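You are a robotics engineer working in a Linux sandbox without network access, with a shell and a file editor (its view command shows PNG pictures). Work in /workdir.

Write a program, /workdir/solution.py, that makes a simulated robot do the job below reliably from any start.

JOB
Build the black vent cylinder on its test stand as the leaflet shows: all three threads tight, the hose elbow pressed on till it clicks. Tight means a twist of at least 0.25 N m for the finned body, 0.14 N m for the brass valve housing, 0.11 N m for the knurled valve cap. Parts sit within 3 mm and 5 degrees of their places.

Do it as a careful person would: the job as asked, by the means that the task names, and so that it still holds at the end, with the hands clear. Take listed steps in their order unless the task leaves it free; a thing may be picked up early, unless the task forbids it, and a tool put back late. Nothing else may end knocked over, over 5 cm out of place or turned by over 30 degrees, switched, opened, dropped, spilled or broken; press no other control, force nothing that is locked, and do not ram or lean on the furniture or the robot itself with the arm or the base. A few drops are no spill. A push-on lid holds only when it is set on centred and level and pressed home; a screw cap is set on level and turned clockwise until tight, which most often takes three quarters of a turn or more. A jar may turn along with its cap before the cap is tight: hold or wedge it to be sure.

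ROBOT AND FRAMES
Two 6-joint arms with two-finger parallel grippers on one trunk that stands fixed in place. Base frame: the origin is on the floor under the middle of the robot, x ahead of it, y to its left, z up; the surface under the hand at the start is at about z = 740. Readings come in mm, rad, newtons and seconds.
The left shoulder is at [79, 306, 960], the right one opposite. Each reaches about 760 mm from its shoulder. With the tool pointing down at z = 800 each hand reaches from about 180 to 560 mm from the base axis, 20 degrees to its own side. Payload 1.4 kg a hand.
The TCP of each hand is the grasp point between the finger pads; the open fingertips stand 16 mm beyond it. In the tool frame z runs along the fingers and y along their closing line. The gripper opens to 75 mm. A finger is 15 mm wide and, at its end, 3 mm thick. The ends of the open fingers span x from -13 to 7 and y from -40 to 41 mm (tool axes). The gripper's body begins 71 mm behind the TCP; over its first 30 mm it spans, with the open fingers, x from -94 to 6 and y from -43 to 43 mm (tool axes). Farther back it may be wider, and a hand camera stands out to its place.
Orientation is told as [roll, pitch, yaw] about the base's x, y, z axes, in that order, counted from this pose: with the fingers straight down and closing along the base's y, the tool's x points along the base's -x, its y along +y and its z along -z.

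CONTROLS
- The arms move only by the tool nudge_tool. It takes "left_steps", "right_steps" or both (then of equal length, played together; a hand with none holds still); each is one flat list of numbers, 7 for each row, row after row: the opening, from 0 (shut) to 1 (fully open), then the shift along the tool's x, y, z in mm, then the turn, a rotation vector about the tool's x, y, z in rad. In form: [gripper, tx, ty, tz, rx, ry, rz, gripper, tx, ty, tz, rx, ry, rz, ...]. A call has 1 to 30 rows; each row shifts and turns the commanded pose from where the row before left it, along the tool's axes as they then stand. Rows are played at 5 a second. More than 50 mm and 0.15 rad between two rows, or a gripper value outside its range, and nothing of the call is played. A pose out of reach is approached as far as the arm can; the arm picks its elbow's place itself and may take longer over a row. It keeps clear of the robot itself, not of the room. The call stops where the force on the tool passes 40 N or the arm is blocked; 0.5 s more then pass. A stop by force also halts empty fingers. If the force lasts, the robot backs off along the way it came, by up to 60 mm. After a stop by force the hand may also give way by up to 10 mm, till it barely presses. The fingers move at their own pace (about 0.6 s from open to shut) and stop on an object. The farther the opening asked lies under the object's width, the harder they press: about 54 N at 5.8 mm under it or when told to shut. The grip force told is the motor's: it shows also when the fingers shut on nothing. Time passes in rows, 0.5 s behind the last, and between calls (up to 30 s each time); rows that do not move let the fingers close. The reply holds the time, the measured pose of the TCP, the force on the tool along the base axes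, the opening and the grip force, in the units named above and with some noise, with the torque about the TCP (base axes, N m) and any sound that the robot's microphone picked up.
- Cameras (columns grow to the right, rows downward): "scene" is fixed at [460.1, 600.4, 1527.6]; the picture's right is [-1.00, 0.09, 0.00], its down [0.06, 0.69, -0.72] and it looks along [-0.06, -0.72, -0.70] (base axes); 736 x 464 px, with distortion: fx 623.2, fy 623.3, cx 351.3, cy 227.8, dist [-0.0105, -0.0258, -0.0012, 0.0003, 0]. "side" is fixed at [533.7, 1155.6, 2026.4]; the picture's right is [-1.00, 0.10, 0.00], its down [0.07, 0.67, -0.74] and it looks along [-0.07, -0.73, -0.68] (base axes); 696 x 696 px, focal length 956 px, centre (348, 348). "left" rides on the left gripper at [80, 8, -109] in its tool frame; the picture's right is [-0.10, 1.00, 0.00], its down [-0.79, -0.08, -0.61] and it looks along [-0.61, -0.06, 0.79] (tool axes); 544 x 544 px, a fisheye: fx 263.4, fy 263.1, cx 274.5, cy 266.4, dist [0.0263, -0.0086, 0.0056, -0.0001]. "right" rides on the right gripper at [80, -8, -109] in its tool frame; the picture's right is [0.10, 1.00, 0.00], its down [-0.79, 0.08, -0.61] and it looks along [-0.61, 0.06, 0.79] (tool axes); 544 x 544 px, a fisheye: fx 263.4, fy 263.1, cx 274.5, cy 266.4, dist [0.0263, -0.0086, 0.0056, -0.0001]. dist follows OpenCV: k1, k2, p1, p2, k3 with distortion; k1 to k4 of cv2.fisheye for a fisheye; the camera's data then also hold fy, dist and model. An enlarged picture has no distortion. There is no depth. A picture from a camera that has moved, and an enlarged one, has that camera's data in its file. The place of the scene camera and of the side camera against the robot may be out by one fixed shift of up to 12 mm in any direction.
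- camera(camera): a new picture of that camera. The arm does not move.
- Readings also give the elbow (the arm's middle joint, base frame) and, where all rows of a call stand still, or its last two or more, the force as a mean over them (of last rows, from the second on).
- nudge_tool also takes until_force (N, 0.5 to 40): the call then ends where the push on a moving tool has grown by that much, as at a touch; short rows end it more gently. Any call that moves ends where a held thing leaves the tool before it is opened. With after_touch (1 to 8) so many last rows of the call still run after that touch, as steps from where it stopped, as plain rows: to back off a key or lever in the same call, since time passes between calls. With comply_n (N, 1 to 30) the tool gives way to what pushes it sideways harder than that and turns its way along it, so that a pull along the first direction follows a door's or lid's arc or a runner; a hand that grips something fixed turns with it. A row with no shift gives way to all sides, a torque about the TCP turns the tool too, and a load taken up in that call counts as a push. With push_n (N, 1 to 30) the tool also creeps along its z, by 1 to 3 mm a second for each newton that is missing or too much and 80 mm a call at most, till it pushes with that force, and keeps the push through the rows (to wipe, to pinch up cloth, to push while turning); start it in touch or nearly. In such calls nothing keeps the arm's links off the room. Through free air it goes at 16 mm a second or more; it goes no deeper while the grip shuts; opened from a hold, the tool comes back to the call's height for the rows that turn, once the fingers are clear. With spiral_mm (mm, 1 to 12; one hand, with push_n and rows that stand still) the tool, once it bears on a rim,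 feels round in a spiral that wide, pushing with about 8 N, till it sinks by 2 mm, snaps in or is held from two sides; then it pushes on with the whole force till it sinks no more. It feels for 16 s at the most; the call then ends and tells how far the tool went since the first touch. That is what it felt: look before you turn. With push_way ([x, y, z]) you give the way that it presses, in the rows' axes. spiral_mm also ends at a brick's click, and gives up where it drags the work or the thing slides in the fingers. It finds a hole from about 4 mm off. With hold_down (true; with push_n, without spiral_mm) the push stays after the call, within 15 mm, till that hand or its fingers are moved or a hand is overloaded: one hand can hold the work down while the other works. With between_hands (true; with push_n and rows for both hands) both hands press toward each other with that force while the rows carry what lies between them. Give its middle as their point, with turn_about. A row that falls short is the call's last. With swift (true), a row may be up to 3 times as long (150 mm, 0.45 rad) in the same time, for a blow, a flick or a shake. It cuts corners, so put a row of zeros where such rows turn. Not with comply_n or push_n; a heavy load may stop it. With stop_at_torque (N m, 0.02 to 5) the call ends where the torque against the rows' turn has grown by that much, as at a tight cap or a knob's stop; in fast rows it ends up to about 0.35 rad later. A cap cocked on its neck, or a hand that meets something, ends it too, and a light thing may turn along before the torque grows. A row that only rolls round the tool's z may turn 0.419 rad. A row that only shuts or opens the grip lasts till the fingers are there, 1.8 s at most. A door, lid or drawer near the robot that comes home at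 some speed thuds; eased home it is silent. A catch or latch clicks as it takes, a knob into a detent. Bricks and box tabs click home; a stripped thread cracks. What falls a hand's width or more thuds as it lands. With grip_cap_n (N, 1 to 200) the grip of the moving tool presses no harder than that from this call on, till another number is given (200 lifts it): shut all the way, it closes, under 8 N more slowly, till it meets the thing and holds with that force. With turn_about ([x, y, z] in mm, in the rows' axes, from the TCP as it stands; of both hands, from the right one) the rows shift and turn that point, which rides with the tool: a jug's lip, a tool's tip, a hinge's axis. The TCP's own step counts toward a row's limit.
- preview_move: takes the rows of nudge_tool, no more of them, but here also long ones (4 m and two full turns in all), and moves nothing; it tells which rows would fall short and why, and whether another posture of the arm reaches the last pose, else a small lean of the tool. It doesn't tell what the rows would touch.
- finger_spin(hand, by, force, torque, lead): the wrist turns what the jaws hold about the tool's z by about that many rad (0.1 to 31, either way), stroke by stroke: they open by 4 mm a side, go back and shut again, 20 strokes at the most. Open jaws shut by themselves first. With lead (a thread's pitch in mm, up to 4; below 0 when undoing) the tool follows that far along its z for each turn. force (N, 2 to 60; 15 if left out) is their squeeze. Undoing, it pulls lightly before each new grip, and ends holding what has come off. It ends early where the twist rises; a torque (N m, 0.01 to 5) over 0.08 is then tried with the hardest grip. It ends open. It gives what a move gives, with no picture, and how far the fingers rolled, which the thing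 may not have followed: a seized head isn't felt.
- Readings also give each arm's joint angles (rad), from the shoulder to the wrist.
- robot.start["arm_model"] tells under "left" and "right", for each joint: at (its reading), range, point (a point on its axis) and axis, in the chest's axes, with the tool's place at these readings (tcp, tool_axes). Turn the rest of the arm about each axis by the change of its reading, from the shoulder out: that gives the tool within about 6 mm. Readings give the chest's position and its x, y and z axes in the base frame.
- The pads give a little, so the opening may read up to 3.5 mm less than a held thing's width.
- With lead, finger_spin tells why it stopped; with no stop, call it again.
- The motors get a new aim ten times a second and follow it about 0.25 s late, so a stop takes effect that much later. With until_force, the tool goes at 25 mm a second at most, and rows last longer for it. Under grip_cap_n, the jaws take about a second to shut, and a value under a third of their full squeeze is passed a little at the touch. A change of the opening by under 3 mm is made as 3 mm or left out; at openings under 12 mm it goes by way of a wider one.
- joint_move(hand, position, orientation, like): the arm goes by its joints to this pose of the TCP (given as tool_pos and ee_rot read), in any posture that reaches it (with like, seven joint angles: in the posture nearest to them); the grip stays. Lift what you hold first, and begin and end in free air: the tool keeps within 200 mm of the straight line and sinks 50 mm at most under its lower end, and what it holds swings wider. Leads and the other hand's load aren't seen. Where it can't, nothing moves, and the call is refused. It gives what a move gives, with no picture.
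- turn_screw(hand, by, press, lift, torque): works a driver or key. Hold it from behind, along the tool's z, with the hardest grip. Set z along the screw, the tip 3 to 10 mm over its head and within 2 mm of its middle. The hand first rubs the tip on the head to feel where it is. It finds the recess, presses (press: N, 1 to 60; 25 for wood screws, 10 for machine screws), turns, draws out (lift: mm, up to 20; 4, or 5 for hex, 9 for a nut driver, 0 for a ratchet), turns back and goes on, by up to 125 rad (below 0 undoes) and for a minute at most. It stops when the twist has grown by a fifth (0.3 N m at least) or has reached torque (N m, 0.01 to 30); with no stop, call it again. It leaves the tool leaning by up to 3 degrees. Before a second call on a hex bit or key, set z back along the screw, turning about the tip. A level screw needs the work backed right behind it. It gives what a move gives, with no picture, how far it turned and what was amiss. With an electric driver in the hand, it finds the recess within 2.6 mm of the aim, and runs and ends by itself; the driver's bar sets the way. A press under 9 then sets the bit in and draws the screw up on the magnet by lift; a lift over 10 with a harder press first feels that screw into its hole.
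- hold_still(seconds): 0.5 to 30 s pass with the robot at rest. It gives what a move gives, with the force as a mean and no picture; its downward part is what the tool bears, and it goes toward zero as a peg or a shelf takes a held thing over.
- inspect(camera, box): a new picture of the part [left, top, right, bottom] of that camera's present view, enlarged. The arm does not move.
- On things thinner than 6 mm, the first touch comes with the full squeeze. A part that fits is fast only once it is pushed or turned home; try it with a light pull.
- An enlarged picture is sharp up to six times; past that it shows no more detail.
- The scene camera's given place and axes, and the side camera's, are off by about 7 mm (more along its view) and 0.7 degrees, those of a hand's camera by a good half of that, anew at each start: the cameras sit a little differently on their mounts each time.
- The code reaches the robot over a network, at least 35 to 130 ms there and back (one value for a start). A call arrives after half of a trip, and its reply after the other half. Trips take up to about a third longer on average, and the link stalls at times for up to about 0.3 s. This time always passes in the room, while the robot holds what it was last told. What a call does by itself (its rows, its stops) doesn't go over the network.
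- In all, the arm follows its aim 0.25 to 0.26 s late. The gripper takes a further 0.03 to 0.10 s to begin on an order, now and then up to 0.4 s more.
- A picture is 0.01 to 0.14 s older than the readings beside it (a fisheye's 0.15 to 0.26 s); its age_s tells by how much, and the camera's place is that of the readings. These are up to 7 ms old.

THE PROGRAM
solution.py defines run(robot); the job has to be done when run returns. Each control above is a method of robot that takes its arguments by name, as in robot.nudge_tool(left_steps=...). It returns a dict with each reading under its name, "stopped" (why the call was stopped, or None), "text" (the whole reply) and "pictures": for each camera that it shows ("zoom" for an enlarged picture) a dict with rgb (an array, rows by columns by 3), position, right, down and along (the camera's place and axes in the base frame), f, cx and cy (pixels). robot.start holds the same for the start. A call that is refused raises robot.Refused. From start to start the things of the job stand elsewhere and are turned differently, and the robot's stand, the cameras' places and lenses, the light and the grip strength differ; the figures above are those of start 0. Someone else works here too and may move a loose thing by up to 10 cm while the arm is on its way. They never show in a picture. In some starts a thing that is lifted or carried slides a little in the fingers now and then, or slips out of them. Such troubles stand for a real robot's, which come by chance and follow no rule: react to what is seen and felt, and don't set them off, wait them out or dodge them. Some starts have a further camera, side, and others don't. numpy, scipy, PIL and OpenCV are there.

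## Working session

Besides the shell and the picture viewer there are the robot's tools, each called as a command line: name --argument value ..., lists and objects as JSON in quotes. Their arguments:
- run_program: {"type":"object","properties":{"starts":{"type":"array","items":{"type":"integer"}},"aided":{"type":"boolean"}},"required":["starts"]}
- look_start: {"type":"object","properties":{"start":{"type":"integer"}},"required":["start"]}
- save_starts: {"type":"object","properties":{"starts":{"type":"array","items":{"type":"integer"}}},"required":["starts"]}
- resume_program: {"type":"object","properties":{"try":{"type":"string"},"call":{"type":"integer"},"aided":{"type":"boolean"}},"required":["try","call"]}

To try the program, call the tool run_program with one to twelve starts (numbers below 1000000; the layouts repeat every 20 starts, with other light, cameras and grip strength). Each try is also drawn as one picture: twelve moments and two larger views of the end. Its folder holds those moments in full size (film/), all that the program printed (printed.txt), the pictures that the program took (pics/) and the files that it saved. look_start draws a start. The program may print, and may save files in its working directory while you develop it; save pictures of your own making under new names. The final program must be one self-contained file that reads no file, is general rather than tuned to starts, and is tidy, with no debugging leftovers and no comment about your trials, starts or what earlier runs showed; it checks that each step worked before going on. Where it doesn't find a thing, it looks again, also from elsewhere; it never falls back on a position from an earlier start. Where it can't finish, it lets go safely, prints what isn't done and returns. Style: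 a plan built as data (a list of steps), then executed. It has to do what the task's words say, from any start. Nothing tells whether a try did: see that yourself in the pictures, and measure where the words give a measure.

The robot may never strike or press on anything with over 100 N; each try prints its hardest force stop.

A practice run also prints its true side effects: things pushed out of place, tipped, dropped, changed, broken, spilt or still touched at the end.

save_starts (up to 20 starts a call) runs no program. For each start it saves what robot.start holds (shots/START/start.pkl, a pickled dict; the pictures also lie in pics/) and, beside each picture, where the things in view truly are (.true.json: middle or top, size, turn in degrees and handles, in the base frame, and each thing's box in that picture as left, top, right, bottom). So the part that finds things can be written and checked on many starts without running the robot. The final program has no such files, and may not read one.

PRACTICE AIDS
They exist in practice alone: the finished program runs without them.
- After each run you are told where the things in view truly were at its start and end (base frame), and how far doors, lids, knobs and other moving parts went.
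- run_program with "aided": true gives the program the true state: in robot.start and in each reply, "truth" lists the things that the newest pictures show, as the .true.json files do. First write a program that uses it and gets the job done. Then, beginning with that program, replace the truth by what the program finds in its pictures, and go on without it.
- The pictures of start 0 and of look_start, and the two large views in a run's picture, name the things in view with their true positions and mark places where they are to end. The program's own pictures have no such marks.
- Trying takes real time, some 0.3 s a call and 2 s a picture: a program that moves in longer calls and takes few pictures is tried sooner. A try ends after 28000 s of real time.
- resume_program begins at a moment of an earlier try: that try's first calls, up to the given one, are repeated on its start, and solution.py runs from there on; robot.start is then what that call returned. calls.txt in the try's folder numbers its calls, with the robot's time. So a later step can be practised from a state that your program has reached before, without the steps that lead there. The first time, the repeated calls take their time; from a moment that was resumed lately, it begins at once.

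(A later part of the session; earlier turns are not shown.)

```bash
cd /workdir; ls; ls src dev; wc -l src/*; cat src/p1_geometry.py; cat solution.py
```

```text
dev
pics
runs
shots
solution.py
src
start0
tmp
dev:
__pycache__
batch.py
batch2.py
build.sh
debug.py
dims.py
ed.py
finds.sh
kin.py
last.sh
leaf.py
main.py
mont.py
offcal.py
quick.py
rect.py
shapes.py
t1.py
t10.py
t11.py
t12.py
t2.py
t3.py
t4.py
t5.py
t6.py
t7.py
t8.py
t9.py
top.py
vis.py

src:
p1_geometry.py
p2_parts.py
p3_vision.py
p4_estimator.py
p5_arm.py
p6_cell.py
p7_skills.py
  105 src/p1_geometry.py
  179 src/p2_parts.py
  251 src/p3_vision.py
  101 src/p4_estimator.py
  234 src/p5_arm.py
  142 src/p6_cell.py
   61 src/p7_skills.py
 1073 total
"""Builds the black vent cylinder on its test stand; PLAN, at the end, lists the steps.

Edge models of the parts are fitted to the pictures. One Kalman filter turns those sightings into the places of
the parts, the cameras and the hands. Lengths are in mm, angles in rad, forces in N and torques in N m.
"""
import copy
import itertools
from dataclasses import dataclass

import cv2
import numpy as np
from scipy.linalg import block_diag
from scipy.sparse.csgraph import dijkstra
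from scipy.spatial import ConvexHull
from scipy.spatial.distance import cdist
from scipy.spatial.transform import Rotation


class Trouble(Exception):
    """A step did not work out."""


# ---------------------------------------------------------------------------------------------------- geometry

TABLE = 740.
TURN = 2 * np.pi
UP = np.array([0., 0., 1.])
FLAT = np.array([1., 1., 0.])


def rot(vector):
    return Rotation.from_rotvec(vector).as_matrix()


def rotvec(matrix):
    return Rotation.from_matrix(matrix).as_rotvec()


def unit(v):
    return v / np.linalg.norm(v, axis=-1, keepdims=True)


def heading(angle):
    return np.array([np.cos(angle), np.sin(angle), 0.])


def bearing(v):
    return np.arctan2(v[1], v[0])


def wrap(angle, period=TURN):
    return (angle + period / 2) % period - period / 2


def pose(p=(0, 0, 0), R=np.eye(3)):
    T = np.eye(4)
    T[:3, :3], T[:3, 3] = R, p
    return T


def spun(T, angle):
    """T turned about its own z."""
    return T @ pose(R=rot(UP * angle))


def inv(T):
    return pose(-T[:3, :3].T @ T[:3, 3], T[:3, :3].T)


def apply(T, points):
    return np.asarray(points, float) @ T[:3, :3].T + T[:3, 3]


def moved(T, twist):
    """T shifted by twist[:3] and turned about its own origin by twist[3:]."""
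    return pose(T[:3, 3] + twist[:3], rot(twist[3:]) @ T[:3, :3])


def twist_to(A, B):
    return np.r_[B[:3, 3] - A[:3, 3], rotvec(B[:3, :3] @ A[:3, :3].T)]


def swung(T, centre, angle):
    """T turned about the upright line through centre."""
    return pose(centre, rot(UP * angle)) @ pose(-centre) @ T


def between(A, B, share):
    return moved(A, share * twist_to(A, B))


class Block:
    """An upright box with rounded corners that stands at a place in the frame T, as an obstacle."""

    def __init__(self, T, height, radius=0., half=(0., 0.), at=(0, 0, 0)):
        self.T, self.height, self.radius, self.half = T @ pose(at), height, radius, half

    def distance(self, points):
        p = (points - self.T[:3, 3]) @ self.T[:3, :3]
        x, y = np.abs(p[..., 0]) - self.half[0], np.abs(p[..., 1]) - self.half[1]
        side = np.hypot(np.maximum(x, 0), np.maximum(y, 0)) - self.radius
        over = np.abs(p[..., 2] - self.height / 2) - self.height / 2
        return np.hypot(np.maximum(side, 0), np.maximum(over, 0)) + np.minimum(np.maximum(side, over), 0)


import sys;sys.path.insert(0,'/workdir/dev')
from debug import *
def run(robot):
    cell=Cell(robot)
    try: survey(cell)
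    except Trouble as e: print(e)
    pickle.dump(S['rec'],open('rec.pkl','wb'))
    print([c.name for c in cell.cameras],'cpu %.0f'%time.process_time())
```

```bash
cd /workdir; cat src/p2_parts.py
```

```text
# ------------------------------------------------------------------------------------------------- part models

class Shape:
    """Points along a thing's edges, and the convex solids that hide them."""

    def __init__(self, step, outline_only=False):
        self.step, self.outline_only = step, outline_only
        self.points, self.tangents = np.zeros((0, 3)), np.zeros((0, 3))
        self.cones, self.solids = [], []

    def edge(self, points, tangents):
        self.points, self.tangents = np.vstack([self.points, points]), np.vstack([self.tangents, tangents])
        return self

    def line(self, a, b):
        span = np.subtract(b, a, dtype=float)
        n = max(round(np.linalg.norm(span) / self.step), 1)
        return self.edge(a + (np.arange(n)[:, None] + .5) / n * span, np.tile(unit(span), (n, 1)))

    def ring(self, radius, z, T=np.eye(4)):
        a = np.linspace(0, TURN, max(round(TURN * radius / self.step), 8), endpoint=False)
        outward = np.c_[np.cos(a), np.sin(a), 0 * a]
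        return self.edge(apply(T, radius * outward + z * UP), np.cross(UP, outward) @ T[:3, :3].T)

    def solid(self, corners):
        self.solids.append(np.unique(ConvexHull(corners).equations.round(4), axis=0))
        return self

    def core(self, profile, T=np.eye(4)):
        return self.solid(apply(T, [r * heading(k * TURN / 20) + z * UP for r, z in profile for k in range(20)]))

    def flanks(self, profile, T=np.eye(4)):
        for (r0, z0), (r1, z1) in zip(profile, profile[1:]):
            n = round(1.5 * np.hypot(z1 - z0, r1 - r0) / self.step)
            if n:
                u = (np.arange(n) + .5) / n
                self.cones.append((T, r0 + u * (r1 - r0), z0 + u * (z1 - z0), *unit(np.array([z1 - z0, r0 - r1]))))
        return self

    def lathe(self, profile, rings=None, T=np.eye(4)):
        """A convex body of revolution from (radius, z) pairs; rings tells which pairs show as edges."""
        for i in range(len(profile)) if rings is None else rings:
            self.ring(*profile[i], T)
        return self.flanks(profile, T).core(profile, T)

    def prism(self, corners, z0, z1, top_only=False):
        for a, b in zip(corners, np.roll(corners, -1, 0)):
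            self.line([*a, z1], [*b, z1])
            if not top_only:
                self.line([*a, z0], [*b, z0]).line([*a, z0], [*a, z1])
        return self.solid([(*a, z) for a in corners for z in (z0, z1)])

    def hides(self, eye, points, grow=-.1):
        hidden = np.zeros(len(points), bool)
        for planes in self.solids:
            rate = (eye - points) @ planes[:, :3].T + 1e-9
            t = (grow - planes[:, 3] - points @ planes[:, :3].T) / rate
            hidden |= np.where(rate < 0, t, 0).max(1) < np.where(rate > 0, t, 1).min(1)
        return hidden

    def contour(self, eye):
        """The points and tangents of all edges and silhouettes that show from eye."""
        points, tangents = [self.points], [self.tangents]
        for T, r, z, nr, nz in self.cones:
            e = apply(inv(T), eye)
            c = (nr * r[0] + nz * (z[0] - e[2])) / (nr * np.hypot(e[0], e[1]) + 1e-9)
            for side in (1, -1) if abs(c) < .98 else ():
                outward = heading(bearing(e) + side * np.arccos(c))
                points.append(apply(T, r[:, None] * outward + z[:, None] * UP))
                tangents.append(np.tile(T[:3, :3] @ (nr * UP - nz * outward), (len(r), 1)))
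        points, tangents = np.vstack(points), np.vstack(tangents)
        shown = ~self.hides(eye, points)
        if self.outline_only:
            shown &= ~self.hides(2 * points - eye, points)
        return points[shown], tangents[shown]


def rectangle(x0, x1, y0, y1):
    return np.array([(x0, y0), (x1, y0), (x1, y1), (x0, y1)])


def body_shape():
    shape = Shape(2).lathe([(26.75, 0), (26.75, 13)], [0]).lathe([(17, 110), (17, 123)], [1]).ring(7.27, 123)
    for k in range(12):
        shape.prism(rectangle(18, 28.8, -1.8, 1.8) @ rot(UP * k * TURN / 12)[:2, :2], 13, 108, top_only=True)
    return shape.flanks([(28.5, 13), (28.5, 108)]).core([(22, 13), (22, 105)])


def hand_shape(opening):
    shape = Shape(1)
    for side in (1, -1):
        tip, middle, root = ([(x, side * (opening / 2 + y), z) for x in (back, 7) for y in (0, thickness)]
                             for back, thickness, z in ((-8, 2, 16), (-25, 8, -12), (-80, 32, -66)))
        shape.solid(tip + middle).solid(middle + root)
    shape.solid(list(itertools.product((-94, 6), (-48, 48), (-66, -96))))
    return shape.solid(list(itertools.product((-76, -12), (-32, 32), (-96, -240))))


SHEET = pose((0, -96, 0), rot([-.48, 0, 0]))
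BARB = pose((0, 0, 16.66), rot([0, TURN / 4, 0]))


def leaflet_shape():
    """The edges of the sheet and of the dark picture on it."""
    shape = Shape(8)
    for box in ((-210, 210, 0, 297), (85, 167, 11, 78)):
        corners = apply(SHEET, [(x, 0, z) for x, z in rectangle(*box)])
        for a, b in zip(corners, np.roll(corners, -1, 0)):
            shape.line(a, b)
    return shape


@dataclass
class Hold:
    """How the fingers take a thing: the height that their tips reach down to, its width there, and their force."""
    low: float
    width: float
    squeeze: float


@dataclass
class Kind:
    """What is known of a thing beforehand. Its origin is the middle of its foot and z is its axis."""
    shape: Shape
    height: float
    radius: float
    colour: str
    clear: float             # the share of its model's edges that a good picture shows
    hold: Hold = None
    bulk: list = None       # the blocks that it fills, if it is no plain cylinder
    period: float = 0        # the turn after which it looks the same again; 0 if round
    views: int = 1           # how many turns within the period have to be tried
    grain: float = 0         # the gap between its wires, if it shows only as a patch of texture
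    weight: float = 0
    lift: float = 0          # its height above the table as it is laid out

    @property
    def extent(self):
        return np.hypot(*self.shape.points.T[:2]).max()

    def blocks(self, T):
        return [Block(T, *size) for size in self.bulk or [(self.height, self.radius)]]

    def spins(self, limit=TURN):
        """Turns about its axis, up to a limit either way, close enough for one of them to match."""
        span = min(self.period, 2 * limit)
        count = int(np.ceil(self.views * span / self.period)) if span else 1
        return (np.arange(count) - (count - 1) / 2) * span / count


FULL = 200
KINDS = {
    "washer": Kind(Shape(1.5).lathe([(26.5, 0), (26.5, 4)]).ring(12.55, 4),
                   4, 26.5, "red", .78, Hold(-6, 53, 15), lift=22),
    "board": Kind(Shape(4).prism(rectangle(-80, 80, -55, 55), 0, 16),
                  26, 0, "green", .8, bulk=[(26, 0, (80, 55))], period=TURN / 2, views=18),
    "stand": Kind(Shape(2.5).prism(rectangle(-59.7, 59.7, -49.7, 49.7), 1.9, 17)
                  .lathe([(19.45, 17), (19.45, 56), (17, 60)]).ring(16.2, 60),
                  60, 19.5, "plain", .67, Hold(28, 39, FULL), [(17, 0, (60, 50)), (60, 19.5)], period=TURN / 2, views=18),
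    "body": Kind(body_shape(), 123, 29, "black", .58, Hold(82, 57.5, FULL), period=TURN / 12, views=4, weight=4.4),
    "sleeve": Kind(Shape(2).lathe([(26.75, 0), (26.75, 58)]).lathe([(12, 58), (12, 71), (11, 72)], [0, 2]).ring(5, 72),
                   72, 27, "black", .83, Hold(32, 53.5, FULL), weight=1.5),
    "cap": Kind(Shape(1).lathe([(12.97, 0), (12.97, 22.5), (11.5, 24)]).lathe([(4, 24), (4, 32.8), (2.8, 34)])
                .ring(2, 34), 34, 13, "brass", .73, Hold(7, 26, FULL), weight=.5),
    "housing": Kind(Shape(1).lathe([(6, 0), (6, 9.6)], [0])
                    .prism([13.9 * heading((k + .5) * TURN / 6)[:2] for k in range(6)], 9.6, 23.6)
                    .core([(8.7, 23.6), (8.7, 26.6)]).lathe([(9.7, 26.6), (9.7, 37), (9.1, 37.8)], [2]).ring(6.9, 37.8),
                    37.8, 13.9, "brass", .72, Hold(11, 25.7, FULL), period=TURN / 6, views=5, weight=.7),
    "elbow": Kind(Shape(.8).lathe([(8, 0), (8, 21), (6, 23)]).lathe([(4.1, 8), (4.1, 20), (3.1, 24)], [2], BARB),
                  23, 8, "blue", .68, Hold(5, 16, FULL), [(23, 8), (9, 4, (8, 0), (12, 0, 12))], period=TURN, views=16),
    "poppet": Kind(Shape(.7).lathe([(5.42, 0), (5.42, 5.2)]).lathe([(2.5, 5.2), (2.5, 25), (1.6, 26.1)], [0, 2]),
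                   26, 5.5, "plain", .7, Hold(13, 5, 25)),
    "spring": Kind(Shape(.7, outline_only=True).lathe([(4.9, .1), (4.9, 22.9)]),
                   23, 5, "plain", .65, Hold(11, 9.8, 20), grain=3.2),
    "leaflet": Kind(leaflet_shape(), 265, 0, "plain", .72, period=TURN, views=60,
                    bulk=[(53 * (k + 1), 0, (210, 96 - 14 * k), (0, 14 * k, 0)) for k in range(5)]),
}
```

```bash
cd /workdir; cat src/p3_vision.py src/p4_estimator.py
```

```text
# ------------------------------------------------------------------------------------------------------ vision

COLOURS = {
    "red": lambda red, green, blue: (red > 1.3 * green) & (red > 1.4 * blue),
    "brass": lambda red, green, blue: (red > 1.3 * blue) & (green > 1.2 * blue),
    "blue": lambda red, green, blue: blue > 1.3 * red,
    "green": lambda red, green, blue: green > 1.05 * red,
    "black": lambda red, green, blue: green < 130,
    "plain": lambda red, green, blue: blue < 1.7 * red,
}


def crop(image, corner, size):
    return cv2.warpAffine(image, np.c_[np.eye(2), -corner], tuple(map(int, size)), flags=cv2.INTER_NEAREST)


def shifts_within(reach):
    return np.dstack(np.meshgrid(*(np.arange(-r, r + 1.) for r in reach)))


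class View:
    """A picture, its lens and the frame of the camera that took it."""

    def __init__(self, picture, camera):
        self.camera = camera
        self.rgb = np.asarray(picture["rgb"])
        self.size = np.array(self.rgb.shape[1::-1])
        self.focal = np.array([picture["f"], picture.get("fy", picture["f"])])
        self.centre = np.array([picture["cx"], picture["cy"]]) - .5
        self.fisheye = picture.get("model") == "fisheye"
        self.dist = picture.get("dist")
        self.cache = {}

    def project(self, points):
        """Pixels of points given in the camera's frame."""
        k = self.dist
        if self.fisheye:
            r = np.hypot(points[..., 0], points[..., 1]) + 1e-9
            angle = np.arctan2(r, points[..., 2])
            xy = points[..., :2] * (angle * np.polyval([*k[3::-1], 1], angle ** 2) / r)[..., None]
        else:
            xy = points[..., :2] / np.maximum(points[..., 2:], 1e-3)
            if k is not None:
                r2 = np.minimum((xy ** 2).sum(-1, keepdims=True), 1.2)
                skew = np.array([k[3], k[2]])
                xy = xy * (np.polyval([k[4], k[1], k[0], 1], r2) + 2 * (xy @ skew)[..., None]) + r2 * skew
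        return xy * self.focal + self.centre

    def slopes(self, points):
        """How the pixels of points change as the points shift: (..., 2, 3)."""
        here = self.project(points)
        return np.stack([(self.project(points + step) - here) / .01 for step in .01 * np.eye(3)], -1)

    def inside(self, pixels, margin=3):
        inside = np.all((pixels > margin) & (pixels < self.size - 1 - margin), -1)
        if self.fisheye:
            inside &= np.linalg.norm(pixels - self.centre, axis=-1) < 1.1 * self.focal[0] - margin
        return inside

    def shrunk(self, factor):
        """The same view with pixels about factor times as large."""
        level = round(2 * np.log2(max(factor, 1)))
        if level and ("shrunk", level) not in self.cache:
            small = self.cache["shrunk", level] = copy.copy(self)
            small.size, small.cache = np.ceil(self.size / 2 ** (level / 2)).astype(int), {}
            small.rgb = cv2.resize(self.rgb, tuple(map(int, small.size)), interpolation=cv2.INTER_AREA)
            scale = small.size / self.size
            small.focal, small.centre = self.focal * scale, (self.centre + .5) * scale - .5
        return self.cache.get(("shrunk", level), self)

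    def suited(self, kind, distance, density):
        """The view in which to seek a kind of thing, with about density pixels to each step of its model."""
        view = self.shrunk(kind.shape.step * self.focal[0] / distance / density)
        if not kind.grain:
            return view
        size = int(kind.grain / 2 * view.focal[0] / distance) * 2 + 1
        if ("texture", size) not in view.cache:
            disc, grey = cv2.getStructuringElement(cv2.MORPH_ELLIPSE, (size, size)), view.smooth(.5).mean(2)
            closed, opened = (cv2.morphologyEx(grey, way, disc) for way in (cv2.MORPH_CLOSE, cv2.MORPH_OPEN))
            texture = view.cache["texture", size] = copy.copy(view)
            texture.rgb, texture.cache = np.dstack(3 * [closed - opened]), {}
        return view.cache["texture", size]

    def smooth(self, sigma):
        if sigma not in self.cache:
            self.cache[sigma] = cv2.GaussianBlur(16 * np.sqrt(self.rgb.astype(np.float32) + 10), (0, 0), sigma)
        return self.cache[sigma]

    def sample(self, pixels, sigma):
        """Smoothed colours at a two-dimensional array of pixels."""
        return cv2.remap(self.smooth(sigma), pixels.astype(np.float32), None, cv2.INTER_LINEAR,
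                         borderMode=cv2.BORDER_REPLICATE)

    def directions(self):
        """The direction of the edge at each pixel, as a doubled angle weighted by its clearness."""
        if "directions" not in self.cache:
            gx, gy = (cv2.Scharr(self.smooth(.8), -1, *order) / 32 for order in ((1, 0), (0, 1)))
            xx, yy, xy = (gx * gx).sum(2), (gy * gy).sum(2), (gx * gy).sum(2)
            norm = .6 * (xx + yy + cv2.GaussianBlur(xx + yy, (0, 0), 2)) + 8
            self.cache["directions"] = np.dstack([(xx - yy) / norm, 2 * xy / norm])
        return self.cache["directions"]

    def tinted(self, colour):
        """Where the picture has a colour."""
        if colour not in self.cache:
            mask = COLOURS[colour](*np.moveaxis(self.smooth(.8) ** 2 / 256, 2, 0))
            self.cache[colour] = np.uint8(cv2.blur(np.float32(mask), (7, 7)) > .25)
        return self.cache[colour]

    def match(self, pixels, normals, reach):
        """How well a contour lies on the picture's edges at each shift of up to reach pixels."""
        if len(pixels) < 12:
            return np.zeros(2 * reach[::-1] + 1)
        spots = np.round(pixels).astype(int)
        corner = spots.min(0)
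        spots -= corner
        size = spots.max(0) + 1
        template = np.zeros((size[1], size[0], 2), np.float32)
        nx, ny = normals.T
        np.add.at(template, (spots[:, 1], spots[:, 0]), np.c_[nx * nx - ny * ny, 2 * nx * ny])
        window = crop(self.directions(), corner - reach, size + 2 * reach)
        return cv2.matchTemplate(window, template, cv2.TM_CCORR) / len(spots)

    def seek_edges(self, pixels, normals, reach):
        """For each contour point: how far along its normal the likeliest edge lies, and how clear that is."""
        offsets = np.arange(-2 * reach - 2, 2 * reach + 3) / 2
        line = pixels[:, None] + offsets[:, None] * normals[:, None]
        left, middle, right = (self.sample(line + side * normals[:, None, ::-1] * [1, -1], .7) for side in (-1, 0, 1))
        mean = (left + middle + right) / 3
        across = np.linalg.norm(mean[:, 2:] - mean[:, :-2], axis=2)
        along = np.linalg.norm(left - right, axis=2)[:, 2:-2]
        contrast = across[:, 1:-1]
        peak = (contrast >= across[:, 2:]) & (contrast > across[:, :-2])
        clearness = peak * contrast ** 2 / (contrast ** 2 + 6 + along ** 2)
        best = np.argmax(clearness * contrast ** .3 * np.exp(-1.5 * (offsets[2:-2] / reach) ** 2), 1)
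        rows = np.arange(len(pixels))
        a, b, c = (across[rows, best + k] for k in range(3))
        fraction = np.clip(.5 * (a - c) / np.minimum(a - 2 * b + c, -1e-6), -.5, .5)
        return offsets[best + 2] + fraction / 2, clearness[rows, best]

    def trace(self, shape, M, screens=(), margin=3):
        """The contour of a shape at the pose M in the camera's frame: points, pixels, normals, share in sight."""
        points, tangents = shape.contour(inv(M)[:3, 3])
        points = apply(M, points)
        pixels = self.project(points)
        shown = self.inside(pixels, margin)
        for screen, from_camera, grow in screens:
            shown &= ~screen.hides(from_camera[:3, 3], apply(from_camera, points), grow)
        along = unit(self.project(points + .05 * tangents @ M[:3, :3].T) - pixels + 1e-12)
        return points[shown], pixels[shown], along[shown, ::-1] * [-1, 1], shown.mean()


@dataclass
class Sighting:
    """A fitted model: its twist from the expected pose (camera axes), and what the edges tell about that twist."""
    quality: float = 0
    share: float = 0
    twist: np.ndarray = None
    information: np.ndarray = None
    evidence: np.ndarray = None
    spin: float = 0


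def edge_slopes(view, points, normals, origin):
    """How far each contour point moves along its normal as the thing shifts and turns about origin."""
    gradient = np.einsum("ni,nij->nj", normals, view.slopes(points))
    return np.c_[gradient, np.cross(points - origin, gradient)]


def refine(view, shape, M, spread, twist, scale, screens):
    """Pulls a model onto the picture's edges, from coarse to fine."""
    prior = np.linalg.inv(spread)
    for factor, reach in ((scale, 4), (scale, 3), (scale ** .5, 3), (1, 3), (1, 2), (1, 2)):
        level, now = view.shrunk(factor), moved(M, twist)
        points, pixels, normals, share = level.trace(shape, now, screens)
        if len(points) < 12:
            return Sighting()
        gaps, clearness = level.seek_edges(pixels, normals, reach)
        slopes = edge_slopes(level, points, normals, now[:3, 3])
        for _ in range(5):
            weights = clearness / (1 + (4 * gaps / reach) ** 2) ** 1.5
            weighted = slopes.T * weights
            step = np.linalg.solve(weighted @ slopes + prior, weighted @ gaps - prior @ twist)
            twist, gaps = twist + step, gaps - slopes @ step
    pixel_error = np.hypot(.3, .15 * view.focal[0] / M[2, 3])
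    trust = 10 * share / len(points) / pixel_error ** 2
    information = trust * weighted @ slopes
    return Sighting(np.mean(clearness * np.exp(-gaps ** 2 / 2)), share, twist, information,
                    information @ twist + trust * weighted @ gaps)


def fit(view, kind, M, spread, spins, screens):
    """The best sighting of a thing that lies within a spread of the pose M in the camera's frame."""
    points, _, normals, _ = view.trace(kind.shape, M, screens, margin=-np.inf)
    shift = edge_slopes(view, np.tile(points.mean(0), (2, 1)), np.eye(2), M[:3, 3])
    scatter = shift @ spread @ shift.T + .1 * np.eye(2)
    gain = spread @ shift.T @ np.linalg.inv(scatter)
    rest = np.linalg.cholesky(spread - gain @ shift @ spread)
    _, blurs, modes = np.linalg.svd(edge_slopes(view, points, normals, M[:3, 3]) @ rest, full_matrices=False)
    warps = .7 * modes[:2] @ rest.T
    coarse = view.shrunk(min(np.linalg.norm(blurs) / np.sqrt(len(points)) / 2, 3))
    scale = view.focal[0] / coarse.focal[0]
    reach = (np.minimum(2 * np.sqrt(scatter.diagonal()), 250) / scale).astype(int) + 2
    best = Sighting(twist=np.zeros(6))
    for warp in (0, 0, *warps, *-warps):
        offset = shift @ best.twist
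        shifts = (offset + scale * shifts_within(reach)).reshape(-1, 2)
        penalty, matches = .02 * (shifts @ np.linalg.inv(scatter + 2 * np.eye(2)) * shifts).sum(1), []
        for spin in spins:
            _, pixels, normals, _ = coarse.trace(kind.shape, moved(spun(M, spin), gain @ offset + warp), screens)
            scores = coarse.match(pixels, normals, reach).ravel() - penalty
            matches.append((scores.max(), scores.argmax(), spin))
        _, index, spin = max(matches)
        seen = refine(view, kind.shape, spun(M, spin), spread, gain @ shifts[index] + warp, scale, screens)
        if seen.quality > best.quality and seen.share > .2 and seen.twist @ np.linalg.solve(spread, seen.twist) < 12:
            best, best.spin = seen, spin
        if best.quality > kind.clear:
            break
    return best


def scan(view, kind, spot, postures, span, taken):
    """The likeliest (score, pose) of a thing that rests in one of the postures within span of a spot.

    taken holds the outlines, in the camera's frame, of what is known to be something else.
    """
    to_camera, best = inv(view.camera.pose()), (0, pose(spot))
    middle = apply(to_camera, spot + apply(postures[0], UP * kind.height / 2))
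    level = view.suited(kind, middle[2], 1.1)
    slide = level.slopes(middle) @ to_camera[:3, :2]
    reach = (span * np.abs(slide).sum(1)).astype(int) + 1
    shifts = shifts_within(reach)
    within = np.uint8(np.all(np.abs(shifts @ np.linalg.inv(slide).T) <= 1.1 * span, 2))
    for outline in taken:
        cv2.fillConvexPoly(within, cv2.convexHull(np.int32(level.project(outline) - level.project(middle) + reach)), 0)
    for posture in postures:
        M = to_camera @ pose(spot) @ posture
        probe = level.project(apply(M, (.7 * kind.radius, 0, .4 * kind.height)))
        allowed = within * crop(level.tinted(kind.colour), probe - reach, 2 * reach + 1)
        if not allowed.any():
            continue
        _, pixels, normals, share = level.trace(kind.shape, M, margin=-reach.max())
        scores = level.match(pixels, normals, reach) * allowed * share
        if scores.max() > best[0]:
            aim, offset = level.project(middle) + shifts.reshape(-1, 2)[scores.argmax()], np.zeros(3)
            for _ in range(3):
                offset[:2] += np.linalg.solve(slide, aim - level.project(middle + to_camera[:3, :3] @ offset))
            best = scores.max(), pose(spot + offset) @ posture
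    return best


# --------------------------------------------------------------------------------------------------- estimation

class Filter:
    """A Kalman filter over the errors of a tree of frames."""

    def __init__(self):
        self.frames, self.P = [], np.zeros((0, 0))

    def add(self, frame):
        self.frames.append(frame)
        self.P = block_diag(self.P, np.zeros((6, 6)))
        return slice(len(self.P) - 6, len(self.P))

    def update(self, H, information, evidence):
        gain = self.P @ H.T @ np.linalg.inv(np.eye(len(H)) + information @ H @ self.P @ H.T)
        self.P -= gain @ information @ H @ self.P
        self.P = (self.P + self.P.T) / 2
        for frame in self.frames:
            frame.correct(gain[frame.states] @ evidence)

    def save(self):
        return self.P.copy(), [dict(vars(frame)) for frame in self.frames]

    def restore(self, saved):
        self.P = saved[0].copy()
        for frame, values in zip(self.frames, saved[1]):
            vars(frame).update(values)


class Frame:
    """A pose T in a parent frame. Its error, a twist in the parent's axes, is part of the filter's state."""

    def __init__(self, kalman, parent=None, T=np.eye(4), spread=np.zeros(6)):
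        self.kalman, self.states, self.spread = kalman, kalman.add(self), np.array(spread)
        self.reset(parent, T, spread)

    def reset(self, parent, T, spread):
        self.parent, self.T = parent, T
        self.forget(0)
        self.loosen(spread)

    def forget(self, keep):
        self.kalman.P[self.states] *= keep
        self.kalman.P[:, self.states] *= keep

    def loosen(self, spread):
        """Allows for an unseen twist of about that size."""
        self.kalman.P[self.states, self.states] += np.diag(np.square(spread))

    def relax(self, keep):
        """For play and flex, which keep only a share of their state through a move."""
        self.T = between(np.eye(4), self.T, keep)
        self.forget(keep)
        self.loosen(self.spread * np.sqrt(1 - keep ** 2))

    def correct(self, error):
        self.T = moved(self.T, error)

    def pose(self):
        return self.parent.pose() @ self.T if self.parent else self.T

    def place(self):
        return self.pose()[:3, 3]

    def own_slopes(self, point):
        return np.block([[np.eye(3), np.cross(point - self.T[:3, 3], np.eye(3))], [np.zeros((3, 3)), np.eye(3)]])

    def slopes(self, point):
        """How a point that rides on this frame shifts and turns with each of the filter's states."""
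        J = self.parent.slopes(point) if self.parent else np.zeros((6, len(self.kalman.P)))
        above = self.parent.pose() if self.parent else np.eye(4)
        J[:, self.states] = np.kron(np.eye(2), above[:3, :3]) @ self.own_slopes(apply(inv(above), point))
        return J


class Camera(Frame):
    def __init__(self, kalman, name, picture, parent, mount, spread):
        u, _, vt = np.linalg.svd(np.transpose([picture["right"], picture["down"], picture["along"]]))
        super().__init__(kalman, parent, inv(mount) @ pose(picture["position"], u @ vt), spread)
        self.name, self.lens = name, View(picture, self)


class Thing(Frame):
    def __init__(self, kalman, name):
        super().__init__(kalman)
        self.name, self.kind, self.known = name, KINDS[name], False

    def put(self, parent, T, spread, spin=0.):
        self.reset(parent, T, spread)
        self.unsettle(spin)
        self.known = True

    def unsettle(self, spin):
        """Allows for an unseen turn about its own axis."""
        axis = np.r_[0, 0, 0, self.T[:3, 2]] * min(spin, self.kind.period / 2)
        self.kalman.P[self.states, self.states] += np.outer(axis, axis)

    def blocks(self):
        return self.kind.blocks(self.pose())
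```

```bash
cd /workdir; cat src/p5_arm.py
```

```text
# --------------------------------------------------------------------------------------------------------- arms

LINKS = np.array([[20, 0, 0], [0, 0, 264], [-60, 0, 245], [0, 0, 74], [0, 0, 0], [44, 0, 166.3]])
AXES = np.eye(3)[[2, 1, 1, 1, 0, 2]]
LOWEST = np.array([-2.4, -1.45, .55, -1.46, -1.46, -1.98])
HIGHEST = np.array([2.4, 1.98, 2.98, 1.46, 1.46, 1.98])
STIFFNESS = np.array([80, 80, 80, 10, 10, 10])
DOWN = np.diag([-1., 1., -1.])
WIDEST = 75.
PINCH = np.array([-1., 0., 8.])
PLATFORM = Block(pose((0, 0, 0)), 890, 0, (150, 450))
FINGER_BALLS = np.array([(0, 1, 12, 4), (-2, 2, 2, 5), (1, 4, -12, 6), (-16, 4, -12, 8), (-4, 8, -30, 10),
                         (-28, 8, -30, 12), (-9, 13, -52, 15), (-35, 13, -52, 15), (-60, 13, -56, 14)], float)
HAND_BALLS = np.array([*itertools.product((-10, -44, -78), (-27, 0, 27), (-77,), (19,)), (-85, 0, -103, 22),
                       *((-44, 0, z, 32) for z in (-115, -150, -185)), (15, 0, -110, 15), (50, 0, -115, 15)], float)


def chain(q):
    """The tool's pose, and the places and axes of the joints, in the arm's own frame."""
    R, p, places, axes = np.eye(3), np.zeros(3), [], []
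    for turn, axis, link in zip(rot(AXES * q[:, None]), AXES, LINKS):
        places.append(p)
        axes.append(R @ axis)
        R = R @ turn
        p = p + R @ link
    return pose(p, R), np.array(places), np.array(axes)


def jacobian(q, point):
    _, places, axes = chain(q)
    return np.c_[np.cross(axes, point - places), axes].T


def angles(T):
    """The joint angles for a pose of the tool; the elbow comes out straight if it lies too far."""
    wrist = apply(T, -LINKS[5])
    yaw = bearing(wrist)
    R = rot(-yaw * UP) @ T[:3, :3]
    pitch = np.arctan2(R[0, 2], R[2, 2]) % TURN
    out = np.hypot(*wrist[:2]) - LINKS[0, 0] - LINKS[3, 2] * np.sin(pitch)
    up = wrist[2] - LINKS[3, 2] * np.cos(pitch)
    upper, fore = np.linalg.norm(LINKS[1:3], axis=1)
    bend = np.arccos(np.clip((out ** 2 + up ** 2 - upper ** 2 - fore ** 2) / (2 * upper * fore), -1, 1))
    shoulder = np.arctan2(out, up) - np.arctan2(fore * np.sin(bend), upper + fore * np.cos(bend))
    elbow = bend - np.arctan2(LINKS[2, 0], LINKS[2, 2])
    return np.array([yaw, shoulder, elbow, pitch - shoulder - elbow, -np.arcsin(R[1, 2]), np.arctan2(*R[1, :2])])


def hand_pose(pinch, yaw, lean):
    """The hand with its fingertips round a point, pointing down but leaning out toward yaw."""
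    R = rot(UP * yaw) @ rot([0, -lean, 0]) @ DOWN
    return pose(pinch - R @ PINCH, R)


def grasp_pose(low, yaw, lean):
    """The hand round an upright axis, with its fingertips reaching down to the point low."""
    return hand_pose(low + UP * ((16 - PINCH[2]) * np.cos(lean) + (6 - PINCH[0]) * np.sin(lean)), yaw, lean)


class Joints(Frame):
    """An arm's chain; its errors are those of the joint readings."""
    q = offsets = np.zeros(6)

    def correct(self, error):
        self.offsets = self.offsets + error
        self.T = chain(self.q + self.offsets)[0]

    def own_slopes(self, point):
        return jacobian(self.q + self.offsets, point)


class Arm:
    """One arm. Poses are true ones as far as the filter knows; joint angles are those that the motors read."""

    def __init__(self, cell, name):
        self.cell, self.name, self.side = cell, name, 1 if name == "left" else -1
        self.root = pose((60, 300 * self.side, 960))
        kalman, start = cell.kalman, cell.robot.start
        self.base = Frame(kalman, None, self.root, (7, 7, 7, .01, .01, .01))
        self.play = Frame(kalman, self.base, spread=(0, 0, 0, 0, 0, .0025))
        self.joints = Joints(kalman, self.play, spread=np.full(6, .03))
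        self.hand = Frame(kalman, self.joints, spread=(.4, .4, .4, .002, .002, .002))
        self.camera = Camera(kalman, name, start["pictures"][name], self.hand, self.root @ self.reading(start),
                             (4, 4, 4, .006, .006, .006))
        self.command, self.sag, self.opening, self.held = self.reading(start), np.zeros(6), WIDEST, None
        self.read(start)
        self.goal = self.hand.pose()

    @property
    def other(self):
        return next(arm for arm in self.cell.arms if arm is not self)

    def reading(self, reply):
        R = Rotation.from_euler("xyz", reply[self.name + "_ee_rot"]).as_matrix() @ DOWN
        return inv(self.root) @ pose(reply[self.name + "_tool_pos"], R)

    def read(self, reply):
        q = angles(self.reading(reply))
        change, self.joints.q = q - self.joints.q, q
        self.joints.correct(0)
        self.play.relax(np.exp(-abs(change[0]) / .002))
        self.hand.relax(np.exp(-2 * np.linalg.norm(change)))
        self.width, self.moment = reply[self.name + "_width"], np.array(reply[self.name + "_moment"])

    def facing(self, point):
        return bearing(point - self.base.place())

    def reach(self, point):
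        return np.linalg.norm((point - self.base.place()) * FLAT)

    def solve(self, T):
        return angles(inv(self.play.pose()) @ T @ inv(self.hand.T)) - self.joints.offsets

    def pose_at(self, q):
        return self.play.pose() @ chain(q + self.joints.offsets)[0] @ self.hand.T

    def balls(self, q, opening):
        """Spheres (x, y, z, radius) that fill the fingers, the hand, the arm and what it holds, in that order."""
        T, places, _ = chain(q + self.joints.offsets)
        finger = FINGER_BALLS + (0, opening / 2, 0, 0)
        hand = np.vstack([finger, finger * (1, -1, 1, 1), HAND_BALLS, (88, 8 * self.side, -121, 18)])
        links = np.vstack([np.linspace(places[k], places[k + 1], n) for k, n in ((1, 6), (2, 7), (3, 3))])
        centres, radii = np.vstack([apply(T, hand[:, :3]), links]), np.r_[hand[:, 3], np.full(len(links), 38)]
        if self.held:
            points = self.held.kind.shape.points
            load = apply(T @ self.held.T, points[::len(points) // 40])
            centres, radii = np.vstack([centres, load]), np.r_[radii, np.zeros(len(load))]
        return np.c_[apply(self.play.pose(), centres), radii]

    def clearance(self, blocks, opening, beside=None):
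        """A function that tells the gap to the blocks, the table and the other arm at given joint angles."""
        others = self.other.balls(self.other.joints.q if beside is None else beside, self.other.opening)

        def gap(q):
            if np.any(q < LOWEST) or np.any(q > HIGHEST):
                return -np.inf
            balls = self.balls(q, opening)
            centres, radii = balls[:, :3], balls[:, 3]
            distances = [centres[:, 2] - TABLE, (cdist(centres, others[:, :3]) - others[:, 3]).min(1) - 15,
                         *(block.distance(centres) for block in (PLATFORM, *blocks))]
            return (np.min(distances, 0) - radii).min()
        return gap

    def route(self, goal):
        """Joint angles at the corners of a free way to goal."""
        gap = self.clearance(self.cell.blocks(self.held), self.width)
        stations = [angles(hand_pose(reach * heading(yaw) + UP * up, yaw, lean))
                    for yaw in (self.joints.q[0], goal[0], (self.joints.q[0] + goal[0]) / 2)
                    for reach, up, lean in ((220, 20, .2), (280, 90, .6), (350, -20, .3), (420, 130, .8),
                                            (500, -40, .6), (540, 90, .9))]
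        nodes = np.array([np.clip(self.joints.q, LOWEST, HIGHEST), goal, *stations])
        margins = np.minimum([gap(q) for q in nodes], 22)
        cost = cdist(nodes, nodes) + .3
        cost[:, 2:][:, margins[2:] < 22] = np.inf
        while np.isfinite(margins[1]):
            lengths, before = dijkstra(cost, indices=0, return_predecessors=True)
            if np.isinf(lengths[1]):
                break
            way = [1]
            while way[0]:
                way.insert(0, before[way[0]])
            for a, b in zip(way, way[1:]):
                steps = np.linspace(nodes[a], nodes[b], int(20 * cost[a, b]))[1:-1]
                if any(gap(q) < min(margins[a], margins[b]) - 3 for q in steps):
                    cost[a, b] = np.inf
                    break
            else:
                return nodes[way]
        raise Trouble(f"the {self.name} arm has no free way")

    def follow(self, path, force=np.zeros(3), still=1, **options):
        """Runs through joint angles, one a row, bearing what is held and pushing with a force. Tells of a stop."""
        rows = []
        for q in [*path] + still * [path[-1]]:
            T = chain(q)[0]
            point = apply(T @ self.held.T, UP * self.held.kind.height / 2) if self.held else apply(T, PINCH)
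            load = force + UP * (self.held.kind.weight if self.held else 0)
            target = chain(q + self.sag + load @ jacobian(q, point)[:3] / 1000 / STIFFNESS)[0]
            step = twist_to(self.command, target)
            for share in range(int(max(np.linalg.norm(step[:3]) / 48, np.linalg.norm(step[3:]) / .145)) + 1, 0, -1):
                following = between(self.command, target, 1 / share)
                rows += [self.opening / WIDEST, *twist_to(np.eye(4), inv(self.command) @ following)]
                self.command = following
        self.goal = self.pose_at(path[-1])
        for first in range(0, len(rows), 210):
            stop = self.nudge(rows[first:first + 210], **options)
            if stop:
                return stop
        return None

    def nudge(self, rows, **options):
        reply = self.cell.call("nudge_tool", **{self.name + "_steps": [float(value) for value in rows]}, **options)
        if reply["stopped"]:
            self.command, self.goal = self.reading(reply), self.hand.pose()
        return reply["stopped"]

    def grip(self, opening, force=FULL):
        self.opening = min(opening, WIDEST)
        self.nudge(2 * [self.opening / WIDEST, 0, 0, 0, 0, 0, 0], grip_cap_n=force)

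    def go(self, path, force=np.zeros(3)):
        stop = self.follow(path, force)
        if stop:
            raise Trouble(f"the {self.name} arm was stopped: {stop}")

    def glide(self, T, pace=12., force=np.zeros(3)):
        """Goes straight to T, by pace mm a row."""
        step = twist_to(self.goal, T)
        count = int(max(np.linalg.norm(step[:3]), 150 * np.linalg.norm(step[3:])) / pace) + 1
        self.go([self.solve(between(self.goal, T, (k + 1) / count)) for k in range(count)], force)

    def trim(self, gain=.7):
        """Learns from how far the soft joints have come to rest off the goal."""
        self.sag = np.clip(self.sag + gain * (self.solve(self.goal) - self.joints.q), -.08, .08)

    def settle(self, T, tolerance=1.):
        """Goes straight to T through free air and corrects till it is there."""
        self.glide(T)
        for _ in range(6):
            if np.linalg.norm(twist_to(self.hand.pose(), T) * (1, 1, .7, 40, 40, 20)) < tolerance:
                break
            self.trim()
            self.glide(T)

    def travel(self, T):
        """Goes to T round whatever is in the way."""
        corners, path = self.route(self.solve(T)), []
        for a, b in zip(corners, corners[1:]):
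            step = twist_to(chain(a)[0], chain(b)[0])
            u = np.linspace(0, 1, int(max(np.linalg.norm(step[:3]) / 26, np.linalg.norm(step[3:]) / .09)) + 3)[1:]
            path += list(a + np.outer(u * u * (3 - 2 * u), b - a))
        self.go(path)
```

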